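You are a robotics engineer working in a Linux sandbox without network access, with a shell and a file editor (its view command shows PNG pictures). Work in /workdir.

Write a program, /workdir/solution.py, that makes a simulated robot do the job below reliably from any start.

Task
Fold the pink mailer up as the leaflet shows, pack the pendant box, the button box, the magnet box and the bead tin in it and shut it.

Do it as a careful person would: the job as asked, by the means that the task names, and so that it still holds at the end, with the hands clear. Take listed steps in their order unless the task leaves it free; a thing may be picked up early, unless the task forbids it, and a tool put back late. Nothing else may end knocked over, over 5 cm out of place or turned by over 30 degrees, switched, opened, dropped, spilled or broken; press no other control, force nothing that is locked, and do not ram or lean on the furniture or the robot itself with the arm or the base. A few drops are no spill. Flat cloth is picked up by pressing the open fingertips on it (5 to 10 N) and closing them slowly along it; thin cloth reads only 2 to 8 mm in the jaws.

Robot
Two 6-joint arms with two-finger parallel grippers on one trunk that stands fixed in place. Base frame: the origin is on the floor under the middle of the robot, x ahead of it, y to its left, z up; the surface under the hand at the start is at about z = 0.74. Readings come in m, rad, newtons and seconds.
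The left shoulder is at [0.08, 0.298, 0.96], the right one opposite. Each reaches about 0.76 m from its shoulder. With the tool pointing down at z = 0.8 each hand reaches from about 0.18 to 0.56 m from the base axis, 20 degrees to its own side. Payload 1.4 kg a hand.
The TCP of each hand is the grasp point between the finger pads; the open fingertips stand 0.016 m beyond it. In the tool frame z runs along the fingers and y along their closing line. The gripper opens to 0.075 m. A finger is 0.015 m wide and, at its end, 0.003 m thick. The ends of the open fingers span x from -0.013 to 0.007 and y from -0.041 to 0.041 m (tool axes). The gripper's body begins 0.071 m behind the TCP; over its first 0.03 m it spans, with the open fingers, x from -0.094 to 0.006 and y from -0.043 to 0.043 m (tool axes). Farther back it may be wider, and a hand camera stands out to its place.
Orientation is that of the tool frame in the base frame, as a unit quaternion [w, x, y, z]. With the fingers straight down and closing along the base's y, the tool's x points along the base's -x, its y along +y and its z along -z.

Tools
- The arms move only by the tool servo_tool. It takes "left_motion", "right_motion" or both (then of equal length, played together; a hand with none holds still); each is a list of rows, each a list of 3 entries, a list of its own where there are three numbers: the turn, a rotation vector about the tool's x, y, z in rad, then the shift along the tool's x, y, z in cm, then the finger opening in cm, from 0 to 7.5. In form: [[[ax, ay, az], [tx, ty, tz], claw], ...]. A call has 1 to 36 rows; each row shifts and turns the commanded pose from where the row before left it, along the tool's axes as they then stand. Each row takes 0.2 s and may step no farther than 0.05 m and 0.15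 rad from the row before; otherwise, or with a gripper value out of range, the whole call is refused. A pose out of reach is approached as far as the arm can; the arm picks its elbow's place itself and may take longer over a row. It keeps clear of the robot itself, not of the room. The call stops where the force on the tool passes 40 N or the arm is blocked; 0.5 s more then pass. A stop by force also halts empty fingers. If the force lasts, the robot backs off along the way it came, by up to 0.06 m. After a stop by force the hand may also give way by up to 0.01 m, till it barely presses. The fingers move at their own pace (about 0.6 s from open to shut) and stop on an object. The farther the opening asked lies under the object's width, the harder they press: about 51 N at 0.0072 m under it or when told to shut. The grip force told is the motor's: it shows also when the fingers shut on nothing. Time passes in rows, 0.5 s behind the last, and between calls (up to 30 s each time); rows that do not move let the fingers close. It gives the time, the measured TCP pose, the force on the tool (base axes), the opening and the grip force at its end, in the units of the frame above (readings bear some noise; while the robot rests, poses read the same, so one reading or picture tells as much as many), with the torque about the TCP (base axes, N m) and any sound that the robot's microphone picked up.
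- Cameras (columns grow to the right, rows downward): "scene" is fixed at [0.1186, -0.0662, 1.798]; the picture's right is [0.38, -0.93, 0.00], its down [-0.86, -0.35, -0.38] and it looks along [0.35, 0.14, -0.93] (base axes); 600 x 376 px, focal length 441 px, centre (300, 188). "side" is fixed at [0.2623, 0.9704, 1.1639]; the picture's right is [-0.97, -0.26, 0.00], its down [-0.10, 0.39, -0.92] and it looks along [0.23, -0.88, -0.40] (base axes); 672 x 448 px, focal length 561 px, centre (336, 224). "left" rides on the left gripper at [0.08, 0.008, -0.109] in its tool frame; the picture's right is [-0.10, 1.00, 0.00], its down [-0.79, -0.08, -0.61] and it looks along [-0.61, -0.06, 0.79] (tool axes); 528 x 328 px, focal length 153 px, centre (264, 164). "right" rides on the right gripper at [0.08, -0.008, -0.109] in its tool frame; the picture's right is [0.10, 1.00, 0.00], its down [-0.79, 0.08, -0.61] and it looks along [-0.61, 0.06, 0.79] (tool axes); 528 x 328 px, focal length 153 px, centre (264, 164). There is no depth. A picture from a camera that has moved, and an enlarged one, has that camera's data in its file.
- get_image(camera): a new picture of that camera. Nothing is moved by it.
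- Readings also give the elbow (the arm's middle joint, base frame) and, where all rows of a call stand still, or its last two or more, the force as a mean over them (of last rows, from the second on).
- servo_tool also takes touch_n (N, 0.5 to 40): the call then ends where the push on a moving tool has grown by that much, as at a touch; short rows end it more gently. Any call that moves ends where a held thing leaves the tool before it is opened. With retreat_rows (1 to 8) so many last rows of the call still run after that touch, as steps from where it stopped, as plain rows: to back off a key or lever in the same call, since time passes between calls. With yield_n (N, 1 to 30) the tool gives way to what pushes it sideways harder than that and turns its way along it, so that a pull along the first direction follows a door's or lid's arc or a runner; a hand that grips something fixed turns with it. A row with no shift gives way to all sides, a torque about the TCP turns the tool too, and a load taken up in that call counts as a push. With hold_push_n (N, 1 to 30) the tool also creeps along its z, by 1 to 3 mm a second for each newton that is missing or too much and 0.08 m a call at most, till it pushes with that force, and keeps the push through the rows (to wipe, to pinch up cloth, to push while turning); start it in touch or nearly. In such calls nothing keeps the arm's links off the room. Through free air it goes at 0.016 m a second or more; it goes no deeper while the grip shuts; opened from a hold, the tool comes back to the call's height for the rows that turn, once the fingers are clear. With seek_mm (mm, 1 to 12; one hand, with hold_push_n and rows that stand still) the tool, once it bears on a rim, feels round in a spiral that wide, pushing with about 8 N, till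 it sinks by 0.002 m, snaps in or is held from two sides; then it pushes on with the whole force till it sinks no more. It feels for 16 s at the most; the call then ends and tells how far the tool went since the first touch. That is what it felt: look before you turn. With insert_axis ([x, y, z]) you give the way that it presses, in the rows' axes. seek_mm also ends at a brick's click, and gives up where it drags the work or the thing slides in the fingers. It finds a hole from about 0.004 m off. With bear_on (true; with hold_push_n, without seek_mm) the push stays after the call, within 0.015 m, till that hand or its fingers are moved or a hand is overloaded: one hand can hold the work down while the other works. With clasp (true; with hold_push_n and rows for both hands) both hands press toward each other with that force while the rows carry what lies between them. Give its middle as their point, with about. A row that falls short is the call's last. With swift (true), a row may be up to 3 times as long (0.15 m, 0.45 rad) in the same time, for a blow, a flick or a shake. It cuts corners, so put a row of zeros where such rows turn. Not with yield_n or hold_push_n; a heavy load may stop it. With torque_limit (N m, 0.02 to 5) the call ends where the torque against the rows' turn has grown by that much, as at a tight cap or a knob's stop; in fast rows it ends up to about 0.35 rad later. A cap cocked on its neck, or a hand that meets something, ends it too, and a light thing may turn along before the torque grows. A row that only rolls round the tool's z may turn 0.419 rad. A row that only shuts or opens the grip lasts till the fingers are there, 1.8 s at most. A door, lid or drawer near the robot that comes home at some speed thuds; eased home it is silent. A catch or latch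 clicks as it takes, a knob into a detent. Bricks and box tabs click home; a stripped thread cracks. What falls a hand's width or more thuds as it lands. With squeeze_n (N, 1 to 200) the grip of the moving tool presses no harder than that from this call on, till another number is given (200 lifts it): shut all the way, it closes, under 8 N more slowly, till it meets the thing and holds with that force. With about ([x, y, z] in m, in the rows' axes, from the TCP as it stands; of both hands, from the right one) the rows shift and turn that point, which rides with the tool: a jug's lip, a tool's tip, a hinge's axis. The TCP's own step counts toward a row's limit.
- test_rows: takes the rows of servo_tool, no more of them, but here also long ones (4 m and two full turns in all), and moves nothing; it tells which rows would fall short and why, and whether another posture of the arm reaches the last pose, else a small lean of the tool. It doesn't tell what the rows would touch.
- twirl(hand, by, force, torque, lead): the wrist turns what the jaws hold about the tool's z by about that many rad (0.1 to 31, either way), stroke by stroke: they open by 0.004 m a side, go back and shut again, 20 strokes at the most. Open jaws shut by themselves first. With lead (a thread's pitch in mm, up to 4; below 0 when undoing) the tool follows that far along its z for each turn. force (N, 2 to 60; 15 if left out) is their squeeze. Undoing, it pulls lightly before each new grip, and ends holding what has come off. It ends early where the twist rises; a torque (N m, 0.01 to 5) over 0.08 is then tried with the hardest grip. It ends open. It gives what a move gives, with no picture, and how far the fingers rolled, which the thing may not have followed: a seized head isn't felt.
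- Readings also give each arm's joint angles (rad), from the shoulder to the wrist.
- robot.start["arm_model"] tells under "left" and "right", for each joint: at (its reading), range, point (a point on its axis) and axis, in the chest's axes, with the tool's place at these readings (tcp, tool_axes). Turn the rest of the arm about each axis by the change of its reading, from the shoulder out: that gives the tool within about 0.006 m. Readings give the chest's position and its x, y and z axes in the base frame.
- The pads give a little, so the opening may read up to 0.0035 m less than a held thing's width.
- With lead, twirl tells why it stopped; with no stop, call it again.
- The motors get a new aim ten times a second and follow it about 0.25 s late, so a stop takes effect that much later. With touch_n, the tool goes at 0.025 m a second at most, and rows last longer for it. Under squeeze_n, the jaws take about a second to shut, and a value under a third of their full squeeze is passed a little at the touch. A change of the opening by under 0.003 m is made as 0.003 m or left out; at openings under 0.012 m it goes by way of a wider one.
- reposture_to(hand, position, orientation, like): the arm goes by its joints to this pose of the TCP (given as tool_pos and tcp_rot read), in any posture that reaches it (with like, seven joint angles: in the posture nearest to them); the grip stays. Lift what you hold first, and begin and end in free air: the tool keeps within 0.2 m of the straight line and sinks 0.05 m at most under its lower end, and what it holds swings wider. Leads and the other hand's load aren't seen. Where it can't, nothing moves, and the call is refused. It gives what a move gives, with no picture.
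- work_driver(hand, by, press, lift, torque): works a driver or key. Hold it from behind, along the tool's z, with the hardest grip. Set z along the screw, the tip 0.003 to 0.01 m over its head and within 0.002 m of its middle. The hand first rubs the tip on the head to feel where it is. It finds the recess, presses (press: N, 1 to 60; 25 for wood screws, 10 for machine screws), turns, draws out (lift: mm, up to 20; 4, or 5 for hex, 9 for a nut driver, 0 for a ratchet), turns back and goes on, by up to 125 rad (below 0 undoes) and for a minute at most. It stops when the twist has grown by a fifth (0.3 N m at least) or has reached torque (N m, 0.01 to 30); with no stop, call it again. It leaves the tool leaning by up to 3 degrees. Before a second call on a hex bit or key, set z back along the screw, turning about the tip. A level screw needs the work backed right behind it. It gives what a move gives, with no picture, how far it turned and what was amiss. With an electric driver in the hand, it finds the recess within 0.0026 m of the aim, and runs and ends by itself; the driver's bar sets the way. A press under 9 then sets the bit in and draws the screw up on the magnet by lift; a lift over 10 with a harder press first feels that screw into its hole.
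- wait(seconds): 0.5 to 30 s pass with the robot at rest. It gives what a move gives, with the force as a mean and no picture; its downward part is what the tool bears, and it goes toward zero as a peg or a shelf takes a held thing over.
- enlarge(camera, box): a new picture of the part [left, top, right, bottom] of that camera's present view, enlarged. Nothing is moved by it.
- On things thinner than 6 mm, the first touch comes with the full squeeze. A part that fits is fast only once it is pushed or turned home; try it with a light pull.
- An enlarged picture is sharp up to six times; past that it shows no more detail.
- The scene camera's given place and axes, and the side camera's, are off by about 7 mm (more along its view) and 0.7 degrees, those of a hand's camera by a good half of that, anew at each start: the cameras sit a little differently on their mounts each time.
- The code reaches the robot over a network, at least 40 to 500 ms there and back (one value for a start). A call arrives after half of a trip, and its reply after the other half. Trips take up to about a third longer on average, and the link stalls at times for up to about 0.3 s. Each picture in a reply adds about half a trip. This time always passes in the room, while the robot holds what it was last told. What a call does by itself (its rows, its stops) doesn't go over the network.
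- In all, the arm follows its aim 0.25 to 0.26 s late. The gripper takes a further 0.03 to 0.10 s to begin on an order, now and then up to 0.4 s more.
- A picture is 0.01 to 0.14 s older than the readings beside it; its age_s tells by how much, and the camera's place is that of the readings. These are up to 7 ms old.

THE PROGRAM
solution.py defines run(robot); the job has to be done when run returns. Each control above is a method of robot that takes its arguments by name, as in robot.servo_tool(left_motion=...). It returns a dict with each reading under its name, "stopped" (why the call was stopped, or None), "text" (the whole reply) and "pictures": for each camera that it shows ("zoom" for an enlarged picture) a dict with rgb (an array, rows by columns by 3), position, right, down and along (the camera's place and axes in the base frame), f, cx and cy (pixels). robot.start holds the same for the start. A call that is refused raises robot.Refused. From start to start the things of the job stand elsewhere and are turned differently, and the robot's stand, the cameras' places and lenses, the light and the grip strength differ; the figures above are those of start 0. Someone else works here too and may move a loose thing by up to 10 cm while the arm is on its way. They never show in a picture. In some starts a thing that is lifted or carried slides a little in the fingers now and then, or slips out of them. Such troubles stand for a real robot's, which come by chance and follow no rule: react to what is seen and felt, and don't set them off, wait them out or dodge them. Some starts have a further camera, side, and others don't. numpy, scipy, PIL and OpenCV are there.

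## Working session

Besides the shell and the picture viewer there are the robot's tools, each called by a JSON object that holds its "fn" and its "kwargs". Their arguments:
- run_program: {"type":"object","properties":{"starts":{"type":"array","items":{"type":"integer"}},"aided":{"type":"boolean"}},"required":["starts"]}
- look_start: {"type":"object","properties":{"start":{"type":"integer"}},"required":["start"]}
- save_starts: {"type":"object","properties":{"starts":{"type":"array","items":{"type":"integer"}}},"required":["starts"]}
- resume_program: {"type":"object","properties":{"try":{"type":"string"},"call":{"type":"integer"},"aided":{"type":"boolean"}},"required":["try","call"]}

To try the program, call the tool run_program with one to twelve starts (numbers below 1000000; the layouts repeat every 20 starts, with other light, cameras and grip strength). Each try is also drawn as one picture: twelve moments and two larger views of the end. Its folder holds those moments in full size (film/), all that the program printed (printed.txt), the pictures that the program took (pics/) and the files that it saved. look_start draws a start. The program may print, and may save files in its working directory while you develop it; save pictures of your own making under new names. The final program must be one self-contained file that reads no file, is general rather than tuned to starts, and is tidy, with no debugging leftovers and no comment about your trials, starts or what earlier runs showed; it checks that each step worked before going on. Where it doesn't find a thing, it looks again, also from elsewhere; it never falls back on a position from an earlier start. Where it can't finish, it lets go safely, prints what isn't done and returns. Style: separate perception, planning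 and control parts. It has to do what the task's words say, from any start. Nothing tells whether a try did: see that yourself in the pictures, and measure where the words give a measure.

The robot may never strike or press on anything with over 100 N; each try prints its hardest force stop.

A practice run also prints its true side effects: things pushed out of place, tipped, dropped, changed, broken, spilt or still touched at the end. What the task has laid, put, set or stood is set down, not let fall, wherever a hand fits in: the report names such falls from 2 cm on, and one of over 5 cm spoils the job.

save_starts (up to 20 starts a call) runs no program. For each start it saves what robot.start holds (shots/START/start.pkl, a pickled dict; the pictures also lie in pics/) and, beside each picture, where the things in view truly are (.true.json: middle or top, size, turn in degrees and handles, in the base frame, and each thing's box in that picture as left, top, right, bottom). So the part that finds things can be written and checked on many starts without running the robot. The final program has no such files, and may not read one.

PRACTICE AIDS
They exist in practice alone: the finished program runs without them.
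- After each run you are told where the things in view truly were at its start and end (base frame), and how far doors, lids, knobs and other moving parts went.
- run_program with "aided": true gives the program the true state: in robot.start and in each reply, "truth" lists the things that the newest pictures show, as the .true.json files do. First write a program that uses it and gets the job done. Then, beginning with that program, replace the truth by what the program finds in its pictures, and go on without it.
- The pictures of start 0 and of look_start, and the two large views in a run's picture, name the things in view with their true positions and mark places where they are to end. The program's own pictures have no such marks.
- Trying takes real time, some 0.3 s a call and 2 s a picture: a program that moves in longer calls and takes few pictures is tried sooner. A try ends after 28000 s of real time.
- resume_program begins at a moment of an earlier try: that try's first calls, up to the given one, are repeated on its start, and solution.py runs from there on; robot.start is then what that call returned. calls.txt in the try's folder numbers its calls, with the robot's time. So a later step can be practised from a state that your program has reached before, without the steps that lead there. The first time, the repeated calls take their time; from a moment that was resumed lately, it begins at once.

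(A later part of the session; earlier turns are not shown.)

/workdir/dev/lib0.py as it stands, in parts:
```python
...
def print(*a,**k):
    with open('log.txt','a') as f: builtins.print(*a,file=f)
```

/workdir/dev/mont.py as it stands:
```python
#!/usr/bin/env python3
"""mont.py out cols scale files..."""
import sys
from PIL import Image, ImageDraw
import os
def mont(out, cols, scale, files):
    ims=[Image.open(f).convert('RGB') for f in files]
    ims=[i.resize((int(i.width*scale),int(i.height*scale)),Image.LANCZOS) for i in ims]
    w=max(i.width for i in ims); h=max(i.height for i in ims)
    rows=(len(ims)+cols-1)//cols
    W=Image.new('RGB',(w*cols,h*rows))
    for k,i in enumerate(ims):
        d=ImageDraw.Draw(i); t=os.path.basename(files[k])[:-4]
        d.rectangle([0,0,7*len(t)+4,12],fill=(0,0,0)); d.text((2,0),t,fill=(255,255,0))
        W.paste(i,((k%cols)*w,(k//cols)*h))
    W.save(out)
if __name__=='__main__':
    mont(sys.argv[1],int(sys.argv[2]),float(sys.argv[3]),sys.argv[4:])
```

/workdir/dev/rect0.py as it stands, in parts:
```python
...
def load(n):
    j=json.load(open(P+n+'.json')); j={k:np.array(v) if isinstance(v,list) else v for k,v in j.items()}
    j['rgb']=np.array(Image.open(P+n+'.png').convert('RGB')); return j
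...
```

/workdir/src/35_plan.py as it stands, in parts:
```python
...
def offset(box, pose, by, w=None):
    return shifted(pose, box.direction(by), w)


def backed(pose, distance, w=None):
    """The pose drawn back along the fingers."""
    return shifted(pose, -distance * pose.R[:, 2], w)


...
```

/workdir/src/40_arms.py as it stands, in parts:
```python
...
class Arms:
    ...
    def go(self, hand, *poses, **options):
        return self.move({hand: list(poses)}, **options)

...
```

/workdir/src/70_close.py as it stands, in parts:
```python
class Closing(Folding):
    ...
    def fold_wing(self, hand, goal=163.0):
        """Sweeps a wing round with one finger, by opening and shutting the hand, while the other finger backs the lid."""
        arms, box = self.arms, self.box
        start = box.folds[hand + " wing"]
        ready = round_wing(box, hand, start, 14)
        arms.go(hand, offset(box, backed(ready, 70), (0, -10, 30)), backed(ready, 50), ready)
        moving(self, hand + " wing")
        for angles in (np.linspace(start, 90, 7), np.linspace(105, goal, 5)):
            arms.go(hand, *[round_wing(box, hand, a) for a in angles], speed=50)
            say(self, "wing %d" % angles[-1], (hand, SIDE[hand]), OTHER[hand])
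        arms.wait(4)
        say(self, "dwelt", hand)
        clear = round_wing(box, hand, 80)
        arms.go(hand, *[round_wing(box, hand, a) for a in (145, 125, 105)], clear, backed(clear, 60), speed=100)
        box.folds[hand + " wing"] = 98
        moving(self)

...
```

```bash
cd /workdir; cat dev/devx.py dev/dry.py dev/chk.py dev/mk.sh dev/lg.sh dev/card.py dev/model.py
```

```text
# ---- development aids
import os, sys, glob, pickle, builtins, time
np.set_printoptions(precision=1,suppress=True,linewidth=220)
def log(*a):
    if os.environ.get('DRY'): builtins.print(*a); return
    with open('log.txt','a') as f: builtins.print(*a,file=f)
def startno():
    m=re.search(r'start(\d+)',os.getcwd()); return int(m.group(1)) if m else int(os.environ.get('START',16))
TN={'front wall':'front','back wall':'back','lid':'lid','tuck flap':'tuck'}
for _h in HANDS: TN.update({_h+' front ear':_h+' front ear',_h+' back ear':_h+' back ear',_h+' lid wing':_h+' wing',_h+' outer wall':_h+' outer',_h+' wall top':_h+' top',_h+' inner wall':_h+' inner'})
def short(n): return {'front':'FW','back':'BW','lid':'LID','tuck':'TK'}.get(n) or ''.join(w[0] for w in n.split()).upper()
class Spy:
    """wraps the robot: keeps truth, counts calls, records"""
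    def __init__(s,robot):
        s.r=robot; s.start=robot.start; s.Refused=robot.Refused; s.n=0; s.things={}; s.fresh={}; s.rec=[]; s.note(robot.start); s.last=robot.start
    def note(s,r):
        if r.get('truth'):
            s.fresh={t['name']:t for t in r['truth']}; s.things.update(s.fresh)
    def folds(s,fresh=True): return {TN[n[12:]]:t['now'] for n,t in (s.fresh if fresh else s.things).items() if 'now' in t and n[12:] in TN}
    def __getattr__(s,name):
        def f(**k):
            r=getattr(s.r,name)(**k); s.n+=1; s.note(r)
            if 'time' in r: s.last=r
            extra=[l for l in r['text'].split('\n') if l and not re.match(r'(time|left_|right_|chest|left joints|right joints|stops so far|picture|camera)',l) and 'changed by as much' not in l]
            if extra and name not in('get_image','enlarge'): log('   [%d]'%s.n,' / '.join(extra)[:260])
            return r
        return f
def truth(s):
    """true base pose in my frame"""
    m=s.fresh.get('pink mailer')
    if not m: return None
    G=s.__dict__.get('gauge',np.eye(4)); return apply(G,np.array(m['centre'])*1000),m['yaw']+np.degrees(np.arctan2(G[1,0],G[0,0])),m['tilt']
def say(job,tag,*hands):
    if os.environ.get('DRY'): return
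    s=job.arms.robot; a=job.arms; o='%d t%.0f %s'%(s.n,a.reading['time'],tag); b=job.box; M=b.frame()[:3,:3]
    I=lambda v:','.join('%d'%x for x in np.round(v))
    for h in hands:
        f=0
        if isinstance(h,tuple): h,f=h
        p=a.pose(h); o+=' |%s %s lag %s F %s'%(h[0],I(b.local(fingertip(p,f))),I(a.lag(h)@M),I(a.force(h)@M))+(' w%.0f'%p.w if p.w>2 else '')
    m=truth(s)
    if m:
        d=b.local(m[0]); dy=wrap(m[1]-b.yaw)
        if np.abs(d[:2]).max()>1.5 or abs(dy)>.6 or m[2]: o+=' |box %s %+.0f t%s'%(I(d),dy,m[2])
    seen=s.__dict__.setdefault('said',{}); ch={n:v for n,v in s.folds().items() if abs(v-seen.get(n,0))>1.5}; seen.update(ch)
    log(o,'|',' '.join('%s=%.0f'%(short(n),v) for n,v in ch.items()))
def seen(eyes,fit):
    s=eyes.arms.robot; m=s.fresh.get('pink mailer'); b=fit.box; o='   see %d (%.0f,%.0f,%.1f) sc %.2f'%(s.n,*b.origin[:2],b.yaw,fit.score())
    if m and 'scene' in [n[0] for n in fit.names]:
        s.gauge=b.frame()@np.linalg.inv(Mailer((m['centre'][0]*1000,m['centre'][1]*1000,TABLE),m['yaw']).frame())
    elif m: t=truth(s); o+=' miss %s %.1f'%(b.local(t[0])[:2],wrap(t[1]-b.yaw))
    T=s.folds(False)
    o+=' '+' '.join('%s=%.0f/%.0f'%(short(n),v,T.get(n,0)) for n,v in b.folds.items() if (n in fit.names and abs(v)>3) or abs(v-T.get(n,0))>3)
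    log(o)
    s.looks=s.__dict__.get('looks',0)+1
    pickle.dump(dict(views=[dict(rgb=v.rgb.astype(np.uint8),f=v.f,centre=v.centre,given=v.given,name=v.name,pose=v.pose and tuple(v.pose),hidden=np.packbits(v.hidden)) for v in fit.views],errors=fit.known,
        start=(fit.start.origin,fit.start.yaw,fit.start.folds),truth=truth(s),folds=T,things=s.things,gauge=s.__dict__.get('gauge')),open('see_%03d.pkl'%s.n,'wb'))
def tipped(job,a): job.tipped=a
def moving(job,*names): job.moving=names
def snap(job,X=(0,0,50),size=450,cam='side'):
    s=job.arms.robot
    if os.environ.get('DRY'): return s.snap(job)
    if 'cams' not in s.__dict__: s.cams=dict(s.start['pictures'])
    if cam not in s.cams or cam in HANDS: 
        try: s.cams[cam]=s.get_image(camera=cam)['pictures'][cam]
        except s.Refused: return snap(job,X,size,'scene')
        if cam in HANDS: return
    p=s.cams[cam]; d=job.box.world(X)/1000-p['position']; z=d@p['along']; H,W=p['rgb'].shape[:2]
    u=np.array([p['cx']+p['f']*(d@p['right'])/z,p['cy']+p['f']*(d@p['down'])/z]); hh=min(H/2,size/2000*p['f']/z); hw=hh*W/H
    u=np.clip(u,[hw,hh],[W-hw,H-hh]); s.enlarge(camera=cam,box=[int(u[0]-hw),int(u[1]-hh),int(u[0]+hw),int(u[1]+hh)])
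def checkpoint(job,tag):
    s=job.arms.robot
    if os.environ.get('DRY'): log('== ',tag); return
    st=dict(tag=tag,n=s.n,time=job.arms.reading['time'],told={h:tuple(v) for h,v in job.arms.told.items()},errors=job.arms.errors,doubt=job.eyes.doubt,gauge=s.__dict__.get('gauge'),whole=job.eyes.whole.__dict__,box=job.box and (job.box.origin,job.box.yaw,job.box.folds),things=s.things,said=s.__dict__.get('said',{}),
            cams={k:v for k,v in s.__dict__.get('cams',s.start['pictures']).items() if k in('side','scene')},extra={k:v for k,v in job.__dict__.items() if k in('items','scene','held_at')},held=tuple(job.__dict__.get('held') or ()))
    pickle.dump(st,open('ck_%03d_%s_t%.2f.pkl'%(s.n,tag,st['time']),'wb')); log('== checkpoint',tag,'call',s.n,'t%.0f'%st['time'])
def begin(robot):
    s=Spy(robot); t=robot.start['time']
    if t<1: return Job(s),None
    best=None
    for f in sorted(glob.glob('/workdir/runs/*_start%d/ck_*.pkl'%startno()),reverse=True):
        tt=float(f.split('_t')[-1][:-4])
        if best is None or abs(tt-t)<abs(best[0]-t)-1e-6: best=tt,f
    st=pickle.load(open(best[1],'rb')); assert abs(st['time']-t)<2.5,(st['time'],t)
    job=Job.__new__(Job); a=job.arms=Arms(s); a.errors=st['errors']; a.told={h:Pose(*v) for h,v in st['told'].items()}
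    e=job.eyes=Eyes.__new__(Eyes); e.arms=a; e.errors=a.errors; e.doubt=st['doubt']; e.whole=View.__new__(View); e.whole.__dict__.update(st['whole'])
    job.box=Mailer(*st['box']); s.things={**st['things'],**s.things}; s.said=st['said']; s.cams=st['cams']; s.n=st['n']; s.gauge=st['gauge']; job.__dict__.update(st['extra']); job.held=st.get('held') and Pose(*st['held'])
    log('resumed at',st['tag'],st['n']); return job,st['tag']
def stages(job,at,steps):
    names=[n for n,f in steps]; stop=open('/workdir/dev/stop').read().strip() if not os.environ.get('DRY') else ''
    for n,f in steps[names.index(at) if at else 0:]:
        try:
            checkpoint(job,n)
            if n==stop or f is None: return
            f()
        except Exception as e:
            import traceback; log('FAILURE',repr(e),[(x.name,x.lineno) for x in traceback.extract_tb(e.__traceback__)[-4:]]); return
    checkpoint(job,'end')
def loadsee(f):
    d=pickle.load(open(f,'rb')); V=[]
    for x in d['views']:
        v=View(dict(rgb=x['rgb'],f=x['f'],cx=x['centre'][0],cy=x['centre'][1],right=x['given'][:3,0],down=x['given'][:3,1],along=x['given'][:3,2],position=x['given'][:3,3]/1000),x['name'],x['pose'] and Pose(*x['pose']))
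        v.hidden=np.unpackbits(x['hidden'])[:v.hidden.size].reshape(v.hidden.shape); v.camera=v.placed(d['errors']); V.append(v)
    d['views']=V; d['start']=Mailer(*d['start']); return d
def overlay(view,box,scale=1):
    img=np.ascontiguousarray(np.clip(view.rgb,0,255).astype(np.uint8)[...,::-1]); img[view.hidden>0]=img[view.hidden>0]*.6+np.array([60,0,0])
    img=cv2.resize(img,None,fx=scale,fy=scale,interpolation=cv2.INTER_CUBIC)
    i,px,n,d=pink_borders(view,box)
    if len(i):
        o,w=find_steps(view,px,n,np.clip(2.5*d,2.5,80))
        for p,oo,ww,dd in zip(px,o,w,d): cv2.circle(img,tuple(((p*scale-.5)*16).astype(int)),20,(0,255,0) if ww>.4 and abs(oo)<1.8*np.hypot(.5,.8*dd) else (255,0,0),-1,cv2.LINE_AA,4)
    return img
def loadpic(f):
    import json; from PIL import Image
    d=json.load(open(f[:-4]+'.json')); d['rgb']=np.array(Image.open(f).convert('RGB')); return d
def sheet(ims,cols,out='/workdir/pics/m.png'):
    H=max(i.shape[0] for i in ims); W=max(i.shape[1] for i in ims); ims=[np.pad(i,((0,H-i.shape[0]),(0,W-i.shape[1]),(0,0))) for i in ims]; ims+=[ims[0]*0]*(-len(ims)%cols)
    cv2.imwrite(out,np.vstack([np.hstack(ims[i:i+cols]) for i in range(0,len(ims),cols)]))
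"""dry.py x y yaw [from] : runs solution.py on an ideal robot and reports reach / clearance problems"""
import os,sys; os.environ['DRY']='1'
sys.path[:0]=['/workdir','/workdir/dev']
import numpy as np, cv2, builtins
import card as C, model as M, solution as S
from scipy.spatial.transform import Rotation as Rot
KEY={'front':'FW','back':'BW','lid':'L','tuck':'TF'}
for h in S.HANDS:
    k=h[0].upper(); KEY.update({h+' front ear':k+'FE',h+' back ear':k+'BE',h+' wing':k+'LW',h+' outer':k+'OW',h+' top':k+'WT',h+' inner':k+'IW'})
def F_of(job):
    box=job.box; t=job.__dict__.get('tipped',0); f=dict(box.folds)
    T0=box.frame()@S.nudge(S.vec(0,0,0,0,t,0),S.vec(241,0,0)); T0[:3,3]/=1000
    return C.frames({KEY[n]:v for n,v in f.items()},T0)
def below(names): return [KEY[n] for n in KEY if any(m==n or m in (S.PANELS[n].parent,S.PANELS[S.PANELS[n].parent].parent,'back'*(n=='tuck' or 'wing' in n)) for m in names)]
def report(P,job):
    out={}; B={}; F=F_of(job); skip=below(job.__dict__.get('moving',()))
    for h,p in P.items():
        q,m=S.joints_for(h,p); B[h]=M.bodies(h,np.radians(q),p.w/1000)
        out[h[0]+' ik']=(m-6,'%.0f J%d'%(m,np.argmin(np.minimum(q-S.JOINT_LOW,S.JOINT_HIGH-q))+1))
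        lo=C.lowest([b for b in B[h] if b[0] not in('f+','f-')]); out[h[0]+' low']=((lo[0]-.74)*1000-25,'%.0f %s'%((lo[0]-.74)*1000,lo[1]))
        pts=np.vstack([M.ap(T,s.P) for k,s,T in B[h] if k not in('upper',)]); d=np.maximum(pts[:,0]-.13,np.maximum(.80-pts[:,2],pts[:,2]-.87)).min()*1000
        out[h[0]+' stand']=(d-50,'%.0f'%d)
        for n,v in C.clear(B[h],F).items():
            if n in skip or (v[1] in('f+','f-') and np.abs(F[n][2,2])>.99): continue
            out['%s %s'%(h[0],n)]=(v[0]*1000-5,'%.0f %s'%(v[0]*1000,v[1]))
    d=M.dist(B['left'],B['right']); out['gap']=(d[0]*1000-15,'%.0f %s %s'%(d[0]*1000,d[1],d[2]))
    return out
class Fake:
    class Refused(Exception): pass
    def __init__(s,x,y,yaw):
        s.P={'left':S.Pose(S.vec(290,269,951),S.TOOL_DOWN,75.),'right':S.Pose(S.vec(303,-385,950),S.TOOL_DOWN,75.)}; s.t=0; s.job=None; s.shots=[]; s.on=True
        s.start=s.reply(); s.start['truth']=[dict(name='pink mailer',centre=[x,y,.741],yaw=yaw,tilt=0)]; s.start['pictures']={}
    def reply(s,stopped=None):
        r=dict(time=s.t,text='heard: click',stopped=stopped)
        for h,p in s.P.items():
            x,y,z,w=Rot.from_matrix(p.R).as_quat(); low=min(S.fingertip(p,f)[2] for f in(1,-1))
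            r.update({h+'_tool_pos':(p.p+S.UP*max(0,740-low))/1000,h+'_tcp_rot':[w,x,y,z],h+'_grip_width':p.w/1000,h+'_contact_force':[0,0,0]})
        return r
    def wait(s,seconds): s.t+=seconds; return s.reply()
    def real(s): return {h:p._replace(p=p.p+S.UP*max(0,740-min(S.fingertip(p,f)[2] for f in(1,-1)))) for h,p in s.P.items()}
    def servo_tool(s,left_motion=None,right_motion=None,touch_n=None,**k):
        mo={h:m for h,m in(('left',left_motion),('right',right_motion)) if m}; n=len(next(iter(mo.values()))); worst={}; stopped=None; s.t+=.8
        for i in range(n):
            s.t+=.2
            for h,m in mo.items():
                p=s.P[h]; p=S.Pose(p.p+p.R@np.array(m[i][1])*10,p.R@S.turn(np.degrees(m[i][0])),m[i][2]*10)
                low=min(S.fingertip(p,f)[2] for f in(1,-1))
                if touch_n and low<741.5: p=p._replace(p=p.p+S.UP*(741.5-low)); stopped='row %d'%(i+1)
                s.P[h]=p
            if s.on and (i%2==1 or i==n-1 or stopped):
                for key,v in report(s.real(),s.job).items():
                    if v[0]<0 and v[0]<worst.get(key,(0,))[0]: worst[key]=(v[0],v[1]+'@%d/%d'%(i+1,n))
            if stopped: break
        seen=s.__dict__.setdefault('seen',{}); worst={k:v for k,v in worst.items() if v[0]<seen.get(k,3)-3}; seen.update({k:v[0] for k,v in worst.items()})
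        if worst:
            f=sys._getframe()
            while f and (f.f_code.co_name in('servo_tool','f','call','play','move','go','shift','touch_down','settle')): f=f.f_back
            builtins.print('  !%s:%d'%(f.f_code.co_name,f.f_lineno),'; '.join('%s %s'%(k,v[1]) for k,v in worst.items()))
        return s.reply(stopped)
    def snap(s,job):
        if s.on: s.shots.append(({h:(p.p/1000,p.R,p.w/1000) for h,p in s.real().items()},F_of(job)))
if __name__=='__main__':
    x,y,yaw=map(float,sys.argv[1:4]); r=Fake(x,y,yaw); only=sys.argv[4].split(',') if len(sys.argv)>4 else None
    S.say=lambda *a:None; S.snap=lambda job,*a,**k:r.snap(job)
    def ck(job,tag):
        job.moving=()
        r.on=only is None or tag in only; r.seen={}
        if r.on: builtins.print('==',tag,'t%.0f'%r.t)
    S.checkpoint=ck
    class E:
        def __init__(s,a): pass
        def find_flat(s,box=None): return box
        def follow(s,box,*a,**k): return box
    S.Eyes=E; init=S.Job.__init__
    def new(self,*a): init(self,*a); r.job=self; self.box=S.Mailer((x,y,740),yaw)
    S.Job.__init__=new
    S.log=lambda *a:None; S.run(r); builtins.print('time',round(r.t))
    if len(sys.argv)>5:
        im=[C.views(P,F,sys.argv[5],W=330,H=270) for P,F in r.shots]; k=max(1,4//len(sys.argv[5]))
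        im+=[im[0]*0]*(-len(im)%k); cv2.imwrite('/workdir/pics/m.png',np.vstack([np.hstack(im[i:i+k]) for i in range(0,len(im),k)]))
"""design checks: chk(tag, box, left=pose, right=pose, touch=[panels the fingers may touch])"""
import os,sys; os.environ['DRY']='1'; sys.path[:0]=['/workdir','/workdir/dev']
import numpy as np, cv2, card as C, model as M, solution as S
from solution import *
from dry import KEY
SHOTS=[]
def FF(box):
    T0=box.frame().copy(); T0[:3,3]/=1000; return C.frames({KEY[n]:v for n,v in box.folds.items()},T0)
def chk(tag,box,show=False,lim=8,**P):
    F=FF(box); o=str(tag); B={}
    for h,p in P.items():
        q,m=S.joints_for(h,p); B[h]=M.bodies(h,np.radians(q),p.w/1000)
        o+=' |%s'%h[0]
        if m<15: o+=' IK%.0f(J%d)'%(m,np.argmin(np.minimum(q-S.JOINT_LOW,S.JOINT_HIGH-q))+1)
        lo=C.lowest([b for b in B[h] if b[0] not in('f+','f-')])
        if lo[0]<.77: o+=' low%.0f'%((lo[0]-.74)*1000)
        lo=C.lowest([b for b in B[h] if b[0] in('f+','f-')])
        if lo[0]<.748: o+=' flow%.0f'%((lo[0]-.74)*1000)
        pts=np.vstack([M.ap(T,s.P) for k,s,T in B[h] if k!='upper']); d=np.maximum(pts[:,0]-.13,np.maximum(.80-pts[:,2],pts[:,2]-.87)).min()*1000
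        if d<60: o+=' STAND%.0f'%d
        for grp,l in (([b for b in B[h] if b[0] in('f+','f-')],lim/2),([b for b in B[h] if b[0] not in('f+','f-')],lim*1.5)):
            for n,v in C.clear(grp,F).items():
                if v[0]*1000<l: o+=' %s:%s=%.0f'%(n,v[1],v[0]*1000)
    if len(B)==2:
        d=M.dist(B['left'],B['right'])
        if d[0]<.045: o+=' | gap %.0f %s %s'%(d[0]*1000,d[1],d[2])
    print(o)
    if show: SHOTS.append(({h:(p.p/1000,p.R,p.w/1000) for h,p in P.items()},F))
def draw(which='fs',W=330,H=270):
    im=[C.views(P,F,which,W=W,H=H) for P,F in SHOTS]; k=max(1,4//len(which))
    im+=[im[0]*0]*(-len(im)%k); cv2.imwrite('/workdir/pics/m.png',np.vstack([np.hstack(im[i:i+k]) for i in range(0,len(im),k)]))
#!/bin/bash
# mk.sh [main] -> solution.py (development build)
cd /workdir; cat src/[0-8]*.py dev/devx.py ${1:-dev/main.py} > solution.py; python3 -m py_compile solution.py
#!/bin/bash
# lg.sh [from-stage] : logs of the newest run
cd /workdir/runs; n=$(ls | tail -1 | cut -d_ -f1)
for d in ${n}_start*; do echo "#### $d"; if [ -n "$1" ]; then sed -n "/checkpoint $1/,\$p" $d/log.txt; else cat $d/log.txt; fi | sed 's/hand out of reach, approached as far as the arm can/OOR/; s/== checkpoint/==/' | cut -c1-200; done
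from model import *
def mir(P,sx=1,sy=1): return [(sx*x,sy*y) for x,y in P]
def sym(P): return P+mir(P,-1)[::-1]
def symy(P): return P+mir(P,1,-1)[::-1]
EAR=[(81,55),(123,55),(127,59),(127,110.5),(103,125),(81,127)]
WING=[(73,223.5),(140,198.5),(140,174.5),(127,160),(116.5,150),(98,138.5),(82,133),(73,131.5)]
# name: parent, hinge point, outward direction, outline
PAN={'B':(None,None,None,sym([(83.2,-51.5),(83.2,51.5)])),
 'FW':('B',(0,-51.5),(0,-1),sym([(80.5,-51.5),(80.5,-128.8)])),
 'BW':('B',(0,51.5),(0,1),sym([(80.5,51.5),(80.5,128.8)])),
 'L':('BW',(0,128.8),(0,1),sym([(72.7,128.8),(72.7,228)])),
 'TF':('L',(0,228),(0,1),sym([(67.5,228),(67.5,281),(66,289),(61.6,295),(55,299.5),(47.5,301)]))}
for n,s in(('L',-1),('R',1)):
    PAN[n+'FE']=('FW',(s*79.8,0),(s,0),mir(EAR,s,-1)); PAN[n+'BE']=('BW',(s*79.8,0),(s,0),mir(EAR,s))
    PAN[n+'LW']=('L',(s*72,0),(s,0),mir(WING,s))
    PAN[n+'OW']=('B',(s*83.2,0),(s,0),mir(symy([(83.2,53),(160.3,53)]),s))
    PAN[n+'WT']=(n+'OW',(s*160.3,0),(s,0),mir(symy([(160.3,53),(167.1,49)]),s))
    PAN[n+'IW']=(n+'WT',(s*167.1,0),(s,0),mir(symy([(167.1,48.7),(241.5,46),(241.5,9),(245,9)]),s))
def frames(ang,T0=np.eye(4)):
    F={}
    for n,(par,p,d,_) in PAN.items():
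        if par is None: F[n]=T0; continue
        R=rv(np.array([d[1],-d[0],0])*rad(ang.get(n,0))); c=np.array([p[0],p[1],1.5])/1000
        F[n]=F[par]@T(R,c-R@c)
    return F
def _grid(P,step=4):
    P=np.array(P,float); o=[a+(b-a)*t for a,b in zip(P,np.roll(P,-1,0)) for t in np.linspace(0,1,int(np.linalg.norm(b-a)/2)+2)]
    o+=[(x,y) for x in np.arange(P[:,0].min(),P[:,0].max(),step) for y in np.arange(P[:,1].min(),P[:,1].max(),step) if cv2.pointPolygonTest(P.astype(np.float32),(float(x),float(y)),False)>0]
    return np.c_[np.array(o),np.full(len(o),1.5)]/1000
GRID={n:_grid(v[3]) for n,v in PAN.items()}
def clear(B,F,only=None):
    """distance from the arm's bodies to each panel's surface"""
    o={}
    for n in (only or F):
        P=ap(F[n],GRID[n]); best=(.05,None)
        for k,s,Tb in B:
            Q=ap(np.linalg.inv(Tb),P); Q=Q[np.linalg.norm(Q-s.c,axis=1)<s.r+.05]
            if len(Q): best=min(best,(float(s.sd(Q).min())-.0015,k),key=lambda t:t[0])
        o[n]=best
    return o
def lowest(B): return min((float(ap(Tb,s.P)[:,2].min()),k) for k,s,Tb in B)
def cam(pos,at,f=700,W=600,H=450,up=(0,0,1)):
    a=unit(np.array(at)-pos); r=unit(np.cross(a,up)); return dict(position=np.array(pos,float),along=a,right=r,down=np.cross(a,r),f=f,cx=W/2,cy=H/2,size=(H,W))
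def render(c,arms,F,extra=()):
    H,W=c['size']; img=np.full((H,W,3),235,np.uint8); Z=np.full((H,W),1e9)
    tris=[]
    for polys,col in arms+list(extra):
        for p in polys: tris+=[(t,col) for t in p[ConvexHull(p).simplices]]
    for n,Tn in F.items():
        P=np.array(PAN[n][3],float); p=ap(Tn,np.r_[np.c_[P,np.zeros(len(P))],np.c_[P,np.full(len(P),3)]]/1000)
        tris+=[(t,(170,150,255) if n[-1]!='E' else (120,170,255)) for t in p[ConvexHull(p).simplices]]
    for t,col in tris:
        d=(t-c['position'])@c['along']
        if d.min()<.02: continue
        u=proj(c,t); x0,y0=np.maximum(np.floor(u.min(0)).astype(int),0); x1,y1=np.minimum(np.ceil(u.max(0)).astype(int)+1,(W,H))
        A=np.r_[u.T,np.ones((1,3))]
        if x1<=x0 or y1<=y0 or abs(np.linalg.det(A))<1e-6: continue
        X,Y=np.meshgrid(np.arange(x0,x1),np.arange(y0,y1)); b=np.stack([X,Y,np.ones_like(X)],-1)@np.linalg.inv(A).T
        z=1/np.maximum(b@(1/d),1e-9); m=(b.min(-1)>=-1e-6)&(z<Z[y0:y1,x0:x1])
        nn=unit(np.cross(t[1]-t[0],t[2]-t[0])); Z[y0:y1,x0:x1][m]=z[m]
        img[y0:y1,x0:x1][m]=np.array(col)*(.45+.55*abs(nn@unit([.3,.5,.8])))
    e=(np.abs(np.diff(Z,axis=0,prepend=Z[:1]))>.006)|(np.abs(np.diff(Z,axis=1,prepend=Z[:,:1]))>.006); img[e]=30
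    return img
def views(poses,F,which='fs',W=420,H=340):
    arms=[(arm(h,ik(h,p,R)[0],w),(230,170,120) if h=='left' else (130,220,130)) for h,(p,R,w) in poses.items()]
    c=F['B'][:3,3]+[0,0,.09]; V={'f':(-.9,0,.25),'s':(0,.9,.15),'r':(0,-.9,.15),'t':(-.02,0,1),'b':(.9,0,.3),'d':(-.6,.5,.5)}
    return np.hstack([render(cam(c+V[k],c,f=W*1.9,W=W,H=H),arms,F) for k in which])
def place(x,y,yaw=-90): return T(rz(rad(yaw)),(x,y,.74))
def pose(T0,X,z,x,w=0,f=0):
    """tool pose with the tip (of finger f=+-1, or the middle) at X (mm, mailer frame)"""
    R=frame(T0[:3,:3]@np.array(z,float),T0[:3,:3]@np.array(x,float))
    return ap(T0,np.array(X)/1000)-R@[.002,f*w/2,.016],R,w
def check(tag,F,**P):
    o=tag; B={}
    for h,(p,R,w) in P.items():
        q,m=ik(h,p,R); B[h]=bodies(h,q,w); c=clear(B[h],F); lo=lowest([b for b in B[h] if b[0] not in('f+','f-')])
        o+=' | %s ik %.2f(J%d) low %.0f %s'%(h[0],m,np.argmin(np.minimum(q-LO,HI-q))+1,(lo[0]-.74)*1000,' '.join('%s:%s=%.0f'%(n,v[1],v[0]*1000) for n,v in c.items() if v[0]<.008))
    if len(B)==2: d=dist(B['left'],B['right']); o+=' | gap %.0f %s %s'%(d[0]*1000,d[1],d[2])
    print(o)
import sys; sys.path.insert(0,'/workdir/dev')
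from lib0 import *
from scipy.spatial import ConvexHull
import cv2
def T(R=np.eye(3),p=(0,0,0)):
    M=np.eye(4); M[:3,:3]=R; M[:3,3]=p; return M
def ap(M,P): return np.asarray(P)@M[:3,:3].T+M[:3,3]
def box(x0,x1,y0,y1,z0,z1): return np.array([[x,y,z] for x in(x0,x1) for y in(y0,y1) for z in(z0,z1)])/1000
def cyl(a,b,r,n=12):
    a=np.array(a,float);b=np.array(b,float); d=unit(b-a); u=unit(np.cross(d,[.3,.5,.81])); v=np.cross(d,u)
    c=[r*(np.cos(t)*u+np.sin(t)*v) for t in np.arange(n)*2*np.pi/n]
    return np.array([p+k for p in(a,b) for k in c])/1000
def fk(hand,q):
    Y=T(rz(q[0]),(0.06,0.3*SIDE[hand],0.96)); U=Y@T(ry(q[1]),(0.02,0,0)); F=U@T(ry(q[2]),(0,0,.264))
    J4=F@T(ry(q[3]-np.pi),(-.06,0,.245)); J5=J4@T(rx(q[4]),(0,0,-.074)); Rt=rz(q[5])@R0
    return dict(upper=U,fore=F,j4=J4,j5=J5,tool=J5@T(Rt,Rt@[0.044,0,0.1663]))
def finger(s,w):
    """convex pieces of one finger (mm), inner face at y=s*w/2"""
    P=[[(7,0,16),(-3,0,16),(7,3,16),(-3,3,16),(7,0,-9),(-23,0,-9),(7,7,-9),(-23,5,-9)],
       [(7,0,-9),(-23,0,-9),(7,7,-9),(-23,5,-9),(7,0,-46),(-62,0,-46),(7,22,-46),(-62,14,-46)],
       [(7,0,-46),(-62,0,-46),(7,22,-46),(-62,14,-46),(7,0,-71),(7,30,-71),(-92,0,-58),(-92,18,-58),(-92,0,-71),(-92,18,-71)]]
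    return [(np.array(p,float)*[1,s,1]+[0,s*w*500,0])/1000 for p in P]
def parts(hand,w):
    s=SIDE[hand]
    out=[('upper',cyl((0,0,0),(0,0,264),32)),('upper',cyl((0,-48,264),(0,48,264),33)),
     ('fore',cyl((0,0,0),(-60,0,55),33)),('fore',cyl((-60,0,45),(-60,0,245),26)),('fore',cyl((-60,-35,245),(-60,35,245),30)),
     ('j4',cyl((0,-33,0),(0,33,0),29)),('j4',box(0,50,-25,25,-50,-25)),('j4',cyl((38,0,-74),(92,0,-74),29)),('j5',cyl((0,0,28),(0,0,-36),30)),
     ('tool',cyl((-44,0,-135),(-44,0,-88),29)),('tool',box(-90,6,-45,45,-88,-71)),('tool',box(-90,-72,-15,15,-110,-88)),
     ('tool',cyl((-20,0,-128),(85,8*s,-125),6,6)),('tool',cyl((82,8*s,-112),(94,8*s,-128),14,6))]
    for k in(1,-1): out+=[('tool',p) for p in finger(k,w)]
    return out
def arm(hand,q,w):
    f=fk(hand,q); return [ap(f[l],p) for l,p in parts(hand,w)]
def draw(img,pic,polys,col=(0,255,0)):
    for p in polys:
        if ((p-pic['position'])@pic['along']).min()<.01: continue
        u=cv2.convexHull((proj(pic,p)*16).astype(np.int32)); cv2.polylines(img,[u],True,col,1,cv2.LINE_AA,4)
    return img

from scipy import ndimage
class Solid:
    """signed distance grid and surface points of a set of convex pieces"""
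    def __init__(s,polys,h=.002,pad=.05,step=.006):
        A=np.vstack(polys); s.lo=A.min(0)-pad; s.h=h; n=np.ceil((A.max(0)+pad-s.lo)/h).astype(int)+1
        G=np.stack(np.meshgrid(*[s.lo[i]+h*np.arange(n[i]) for i in range(3)],indexing='ij'),-1).astype(np.float32)
        d=np.full(n,1.,np.float32); pts=[]
        for p in polys:
            H=ConvexHull(p); E=np.unique(H.equations.round(6),axis=0).astype(np.float32); dd=np.full(n,-1.,np.float32)
            for e in E: dd=np.maximum(dd,G@e[:3]+e[3])
            d=np.minimum(d,dd)
            for t in p[H.simplices]:
                k=int(np.ceil(max(np.linalg.norm(t[i]-t[i-1]) for i in range(3))/step*1.5))
                pts+=[(t[0]*i+t[1]*j+t[2]*(k-i-j))/k for i in range(k+1) for j in range(k+1-i)]
        e=ndimage.distance_transform_edt(d>h/2)*h; s.d=np.where(d>3*h,np.maximum(d,e),d).astype(np.float32); s.pad=pad
        pts=np.vstack([A,np.array(pts)]); pts=pts[s.sd(pts)>-.0015]
        _,i=np.unique(np.round(pts/step).astype(int),axis=0,return_index=True); s.P=np.vstack([A,pts[i]]); s.c=(A.min(0)+A.max(0))/2; s.r=np.linalg.norm(A-s.c,axis=1).max()
    def sd(s,P): return np.minimum(ndimage.map_coordinates(s.d,((P-s.lo)/s.h).T,order=1,cval=s.pad),s.pad)
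def _solids():
    f='/tmp/solids.pkl'
    if os.path.exists(f) and os.path.getmtime(f)>os.path.getmtime('/workdir/dev/model.py'): return pickle.load(open(f,'rb'))
    P=parts('left',0)[:-6]; S={k:Solid([p for l,p in P if l==k],h=.003 if k in('upper','fore') else .002) for k in('upper','fore','j4','j5','tool')}
    S['toolR']=Solid([p for l,p in parts('right',0)[:-6] if l=='tool'])
    S['f+']=Solid(finger(1,0),h=.0015,step=.003); S['f-']=Solid(finger(-1,0),h=.0015,step=.003)
    pickle.dump(S,open(f,'wb')); return S
_S=None
def bodies(hand,q,w):
    global _S
    if _S is None: _S=_solids()
    f=fk(hand,q); o=[(k,_S[k+'R' if k=='tool' and hand=='right' else k],f[k]) for k in('upper','fore','j4','j5','tool')]
    return o+[('f+',_S['f+'],f['tool']@T(p=(0,w/2,0))),('f-',_S['f-'],f['tool']@T(p=(0,-w/2,0)))]
def dist(A,B):
    best=(.05,None,None)
    for na,a,Ta in A:
        for nb,b,Tb in B:
            if np.linalg.norm(ap(Ta,a.c)-ap(Tb,b.c))-a.r-b.r>best[0]: continue
            d=b.sd(ap(np.linalg.inv(Tb)@Ta,a.P)).min() if len(a.P)<len(b.P) else a.sd(ap(np.linalg.inv(Ta)@Tb,b.P)).min()
            if d<best[0]: best=(float(d),na,nb)
    return best
def gap(L,R):
    return dist(bodies('left',ik('left',L[0],L[1])[0],L[2]),bodies('right',ik('right',R[0],R[1])[0],R[2]))
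```

```bash
cd /workdir; python3 - <<'E'
import re
s=open('src/70_close.py').read()
s=s.replace("arms.go(hand, offset(box, backed(ready, 70), (0, -10, 30)), backed(ready, 50), ready)","arms.go(hand, offset(box, backed(ready, 65), (0, -40, 0)), backed(ready, 45), ready)")
open('src/70_close.py','w').write(s)
E
dev/mk.sh; timeout 900 python3 dev/dry.py 0.36e3 0 -90 pack,rwing,lwing,tuck,shut 2>&1 | tail -50
```

```text
== pack t359
  !grip:918 l LFE -2 f+@1/1; l LBE -2 f+@1/1; l LOW -5 f+@1/1; l LIW -5 f-@1/1
== rwing t381
  !grip:918 l TF -2 f-@1/1
  !fold_wing:1231 r L 1 f-@11/11
  !fold_wing:1231 r TF 1 f-@4/8
== lwing t401
  !grip:917 l TF -2 f-@2/8
  !grip:918 r TF -2 f+@1/1
  !fold_wing:1231 l L 1 f+@11/11
== tuck t423
  !press_rim:1242 r TF -2 f+@2/11
  !press_rim:1244 l LFE 1 f-@2/4; l LOW -1 f-@2/4; l LIW 4 f-@2/4
== shut t440
time 468
```

{"fn": "resume_program", "kwargs": {"try": "043_start16", "call": 226, "aided": true}}

```text
start 16: the program ran to its end; ended at 567 s after 67 calls; force stops 0; side effects: none; picture: runs/045_start16/film.png
truly, at the start (base frame, m): pink mailer middle [0.384, 0.004, 0.741], turned -94.0 degrees; pendant box middle [0.564, 0.199, 0.748], turned 64.0 degrees; pink mailer inside top [0.388, 0.003, 0.743], turned -94.0 degrees; button box middle [0.535, 0.317, 0.748], turned 130.0 degrees; magnet box middle [0.49, -0.245, 0.748], turned 169.0 degrees; bead tin middle [0.35, -0.351, 0.748], turned 58.0 degrees; pink mailer left inner wall middle [0.396, 0.208, 0.741], turned to 0.0 degrees (shut 90.0, open 0.0); pink mailer left wall top middle [0.394, 0.167, 0.741], turned to 0.0 degrees (shut 90.0, open 0.0); pink mailer right inner wall middle [0.371, -0.201, 0.741], turned to 0.0 degrees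 (shut 90.0, open 0.0); pink mailer left front ear middle [0.302, 0.112, 0.741], turned to -0.0 degrees (shut 90.0, open 0.0); pink mailer left outer wall middle [0.391, 0.125, 0.741], turned to -0.0 degrees (shut 90.0, open 0.0); pink mailer right wall top middle [0.374, -0.16, 0.741], turned to 0.0 degrees (shut 90.0, open 0.0)
truly, at the end (base frame, m): pink mailer middle [0.372, 0.007, 0.741], turned -89.0 degrees; pendant box middle [0.564, 0.199, 0.748], turned 64.0 degrees; pink mailer inside top [0.376, 0.007, 0.743], turned -89.0 degrees; button box middle [0.535, 0.317, 0.748], turned 130.0 degrees; magnet box middle [0.508, -0.248, 0.748], turned 164.0 degrees; bead tin middle [0.35, -0.351, 0.748], turned 58.0 degrees; pink mailer left wall top middle [0.371, 0.087, 0.819], turned to 82.3 degrees (shut 90.0, open 0.0); pink mailer right wall top middle [0.374, -0.074, 0.819], turned to 86.4 degrees (shut 90.0, open 0.0); pink mailer left outer wall middle [0.37, 0.09, 0.78], turned to 89.6 degrees (shut 90.0, open 0.0); pink mailer left lid wing middle [0.391, 0.077, 0.801], turned to 94.0 degrees (shut 90.0, open 0.0); pink mailer right outer wall middle [0.374, -0.077, 0.78], turned to 89.6 degrees (shut 90.0, open 0.0); pink mailer right lid wing middle [0.395, -0.064, 0.801], turned to 91.8 degrees (shut 90.0, open 0.0); pink mailer right front ear middle [0.345, -0.074, 0.779], turned to 89.4 degrees (shut 90.0, open 0.0); pink mailer left inner wall middle [0.371, 0.083, 0.782], turned to 97.1 degrees (shut 90.0, open 0.0); pink mailer right inner wall middle [0.374, -0.07, 0.781], turned to 93.0 degrees (shut 90.0, open 0.0); pink mailer left back ear middle [0.412, 0.088, 0.784], turned to 89.4 degrees (shut 90.0, open 0.0)
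truly, parts that move: pink mailer left inner wall turns from 90 (shut) to 0 (open) degrees: 0 at the start, 0 to 97.1 on the way, 97.1 at the end; pink mailer left wall top turns from 90 (shut) to 0 (open) degrees: 0 at the start, 0 to 89.8 on the way, 82.3 at the end; pink mailer right inner wall turns from 90 (shut) to 0 (open) degrees: 0 at the start, 0 to 93 on the way, 93 at the end; pink mailer left front ear turns from 90 (shut) to 0 (open) degrees: -0 at the start, -0 to 90.1 on the way, 89.4 at the end; pink mailer left outer wall turns from 90 (shut) to 0 (open) degrees: -0 at the start, -0 to 90.3 on the way, 89.6 at the end; pink mailer right wall top turns from 90 (shut) to 0 (open) degrees: 0 at the start, 0 to 92.1 on the way, 86.4 at the end; pink mailer left lid wing turns from 90 (shut) to 0 (open) degrees: 0.9 at the start, 0.8 to 161.7 on the way, 94 at the end; pink mailer right lid wing turns from 90 (shut) to 0 (open) degrees: 0.1 at the start, 0.1 to 158 on the way, 91.8 at the end
```

```bash
cd /workdir; dev/lg.sh; ls runs/045_start16/pics | tail -30
```

```text
#### 045_start16
resumed at pack 226
== pack call 226 t433
228 t438 gripped |l -85,10,36 lag 5,2,2 F 0,-1,0 w9 |box -7,-1,2 -0 t0 | LI=91 LT=89
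234 t451 upright |r -2,40,197 lag -2,-5,2 F 0,2,0 |l -82,12,38 lag 5,1,3 F -1,0,0 w9 |box -6,4,2 +1 t1 | TK=4 LID=41
   see 241 (405,6,-89.1) sc 0.61 miss [ 1.4 -1.5] 0.1 BW=85/70 LID=1/20 LBE=82/89 RFE=95/90 RBE=78/89 RO=101/90
== rwing call 241 t459
243 t466 gripped |l -44,66,218 lag 4,0,1 F 1,0,0 w2 |box 3,-14,2 +1 t0 | TK=-2 LID=20
245 t473 wing 90 |r 78,16,134 lag -4,-2,2 F 1,-1,0 w49 |l -45,61,217 lag 5,5,3 F -3,0,0 w2 |box 1,-33,3 +0 t1 | RW=84 TK=1 LID=16
246 t475 wing 163 |r 34,47,129 lag -5,0,5 F 2,-3,0 w18 |l -47,64,216 lag 7,2,4 F -2,0,-1 w2 |box -3,-32,8 +2 t6 | RW=158 LID=20
247 t480 dwelt |r 33,55,129 lag -5,0,5 F 1,-3,0 w18 |box -3,-32,8 +2 t6 | 
== lwing call 248 t482
250 t486 gripped |r 41,66,219 lag -1,0,0 F 1,-1,0 w2 |box 0,-25,2 +0 t1 | RW=92 LID=17
254 t495 wing 90 |l -80,16,132 lag 6,-1,4 F -2,3,0 w49 |r 41,64,220 lag -1,2,0 F 0,-1,1 w2 |box 0,-28,2 +0 t0 | LW=80 TK=-1
255 t498 wing 163 |l -34,44,131 lag 6,3,4 F -1,-3,0 w18 |r 41,65,219 lag -1,1,1 F 0,-1,0 w2 |box 2,-28,4 +0 t2 | LW=162
256 t502 dwelt |l -34,52,130 lag 6,2,4 F -1,-1,0 w17 |box 2,-28,4 +0 t2 | 
   see 261 (395,4,-88.9) sc 0.45 miss [ -1.1 -17. ] -0.2 BW=85/70 LID=1/18 LBE=82/89 LW=94/94 RFE=95/90 RBE=78/89 RW=94/92 RO=101/90
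== tuck call 261 t508
264 t516 rim |l -80,-23,80 lag -18,-10,-18 F -1,-1,17 |box -1,-17,2 -0 t0 | TK=1 LW=94 FW=90 LID=15
266 t524 tuck |r 41,67,173 lag -1,2,2 F 1,-1,1 |l -80,-23,80 lag -19,-10,-18 F 0,0,16 |box -1,-16,1 +1 t0 | TK=95
   see 272 (380,3,-88.5) sc 0.49 miss [-1.6 -1.3] -0.6 BW=68/57 LID=4/20 TK=59/54 LBE=82/90 RFE=95/90 RBE=78/89 RO=101/90
== shut call 272 t529
274 t536 ridge (76, 12, 85, 2) |r 26,30,183 lag -1,-2,0 F 2,-3,0 w49 |l -80,-8,80 lag -19,-9,-18 F -1,0,15 |box -2,-1,1 -1 t0 | TK=73 LID=33
276 t538 ridge (76, 22, 106, -4) |r 26,13,160 lag -1,0,-1 F 3,-3,4 w49 |l -80,-8,80 lag -19,-9,-18 F 0,1,16 |box -2,-1,1 -1 t0 | TK=87 LID=43
278 t540 ridge (77, 45, 107, 15) |r 25,-14,129 lag 0,-2,-1 F 0,2,2 w49 |l -80,-8,80 lag -19,-9,-18 F 1,-1,16 |box -2,-1,1 -1 t0 | LID=63
280 t543 ridge (78, 66, 106, 30) |r 26,-31,94 lag -1,0,-1 F 0,0,4 w52 |l -80,-8,80 lag -19,-9,-18 F 0,0,16 |box -2,-1,1 -1 t0 | TK=81 LID=84
282 t545 opened |r 26,14,119 lag -1,-1,0 F 2,-3,0 w74 |box -2,-1,1 -1 t0 | 
283 t547 down |r 23,-3,96 lag 2,-15,-13 F 9,-4,28 w74 |box -2,-1,1 -1 t0 | LID=92
285 t554 pressed |r 25,-8,92 lag 11,-27,-16 F 8,-2,31 w74 |box -2,-1,1 -1 t0 | LT=85 LI=95 RT=87
   see 292 (379,5,-88.6) sc 0.66 miss [ 0.3 -1.6] -0.5 FW=88/88 BW=92/57 LID=86/92 TK=90/82 LBE=82/89 LT=90/82 LI=90/97 RFE=95/89 RBE=78/89 RO=101/90 RT=90/86
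== end call 293 t564
310_zoom.json
310_zoom.png
312_left.json
312_left.png
313_right.json
313_right.png
322_zoom.json
322_zoom.png
323_left.json
323_left.png
324_right.json
324_right.png
328_zoom.json
328_zoom.png
330_zoom.json
330_zoom.png
332_zoom.json
332_zoom.png
334_zoom.json
334_zoom.png
339_zoom.json
339_zoom.png
343_zoom.json
343_zoom.png
345_left.json
345_left.png
346_right.json
346_right.png
347_zoom.json
347_zoom.png
```

View /workdir/runs/045_start16/film.png

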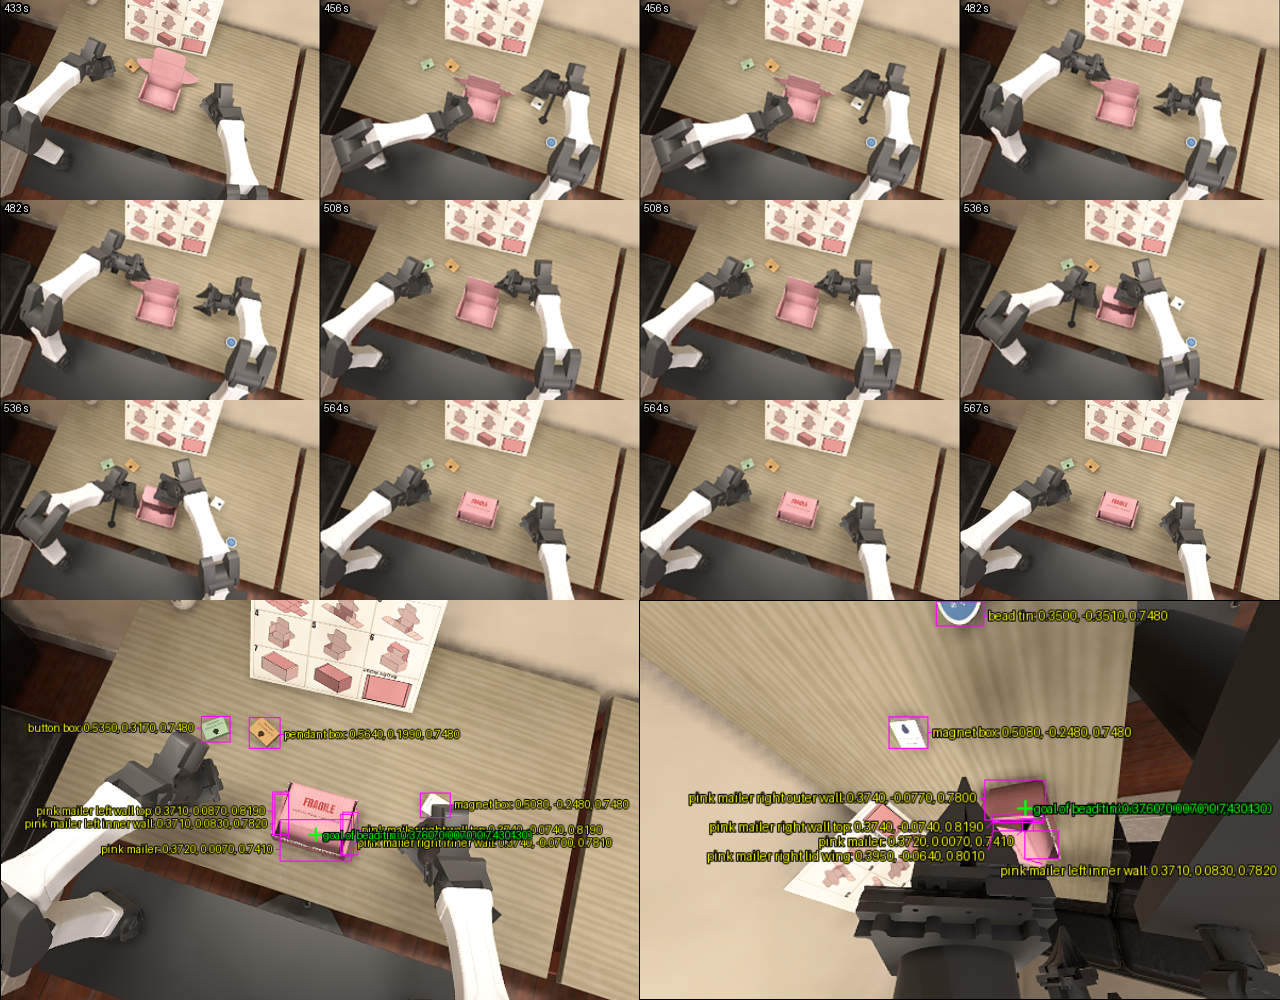

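```bash
cd /workdir; p=runs/045_start16/pics; python3 dev/mont.py pics/m.png 3 0.7 $p/328_zoom.png $p/330_zoom.png $p/332_zoom.png $p/334_zoom.png $p/339_zoom.png $p/347_zoom.png $p/343_zoom.png $p/345_left.png $p/346_right.png; grep -n "" runs/045_start16/calls.txt | tail -5; python3 - <<'E'
import pickle,glob
f=sorted(glob.glob('/workdir/runs/045_start16/see_*.pkl'))[-1]
d=pickle.load(open(f,'rb')); print(d['folds'])
E
```

```text
289:289 563.9 s wait
290:290 564.2 s enlarge
291:291 564.7 s get_image
292:292 565.2 s get_image
293:293 566.4 s enlarge
{'left inner': 97.1, 'left top': 82.3, 'right inner': 93.0, 'left front ear': 89.4, 'left outer': 89.6, 'right top': 86.4, 'right outer': 89.6, 'right front ear': 89.4, 'right back ear': 89.3, 'left back ear': 89.4, 'front': 88.3, 'right wing': 91.8, 'left wing': 94.0, 'back': 56.8, 'lid': 91.5, 'tuck': 82.0}
```

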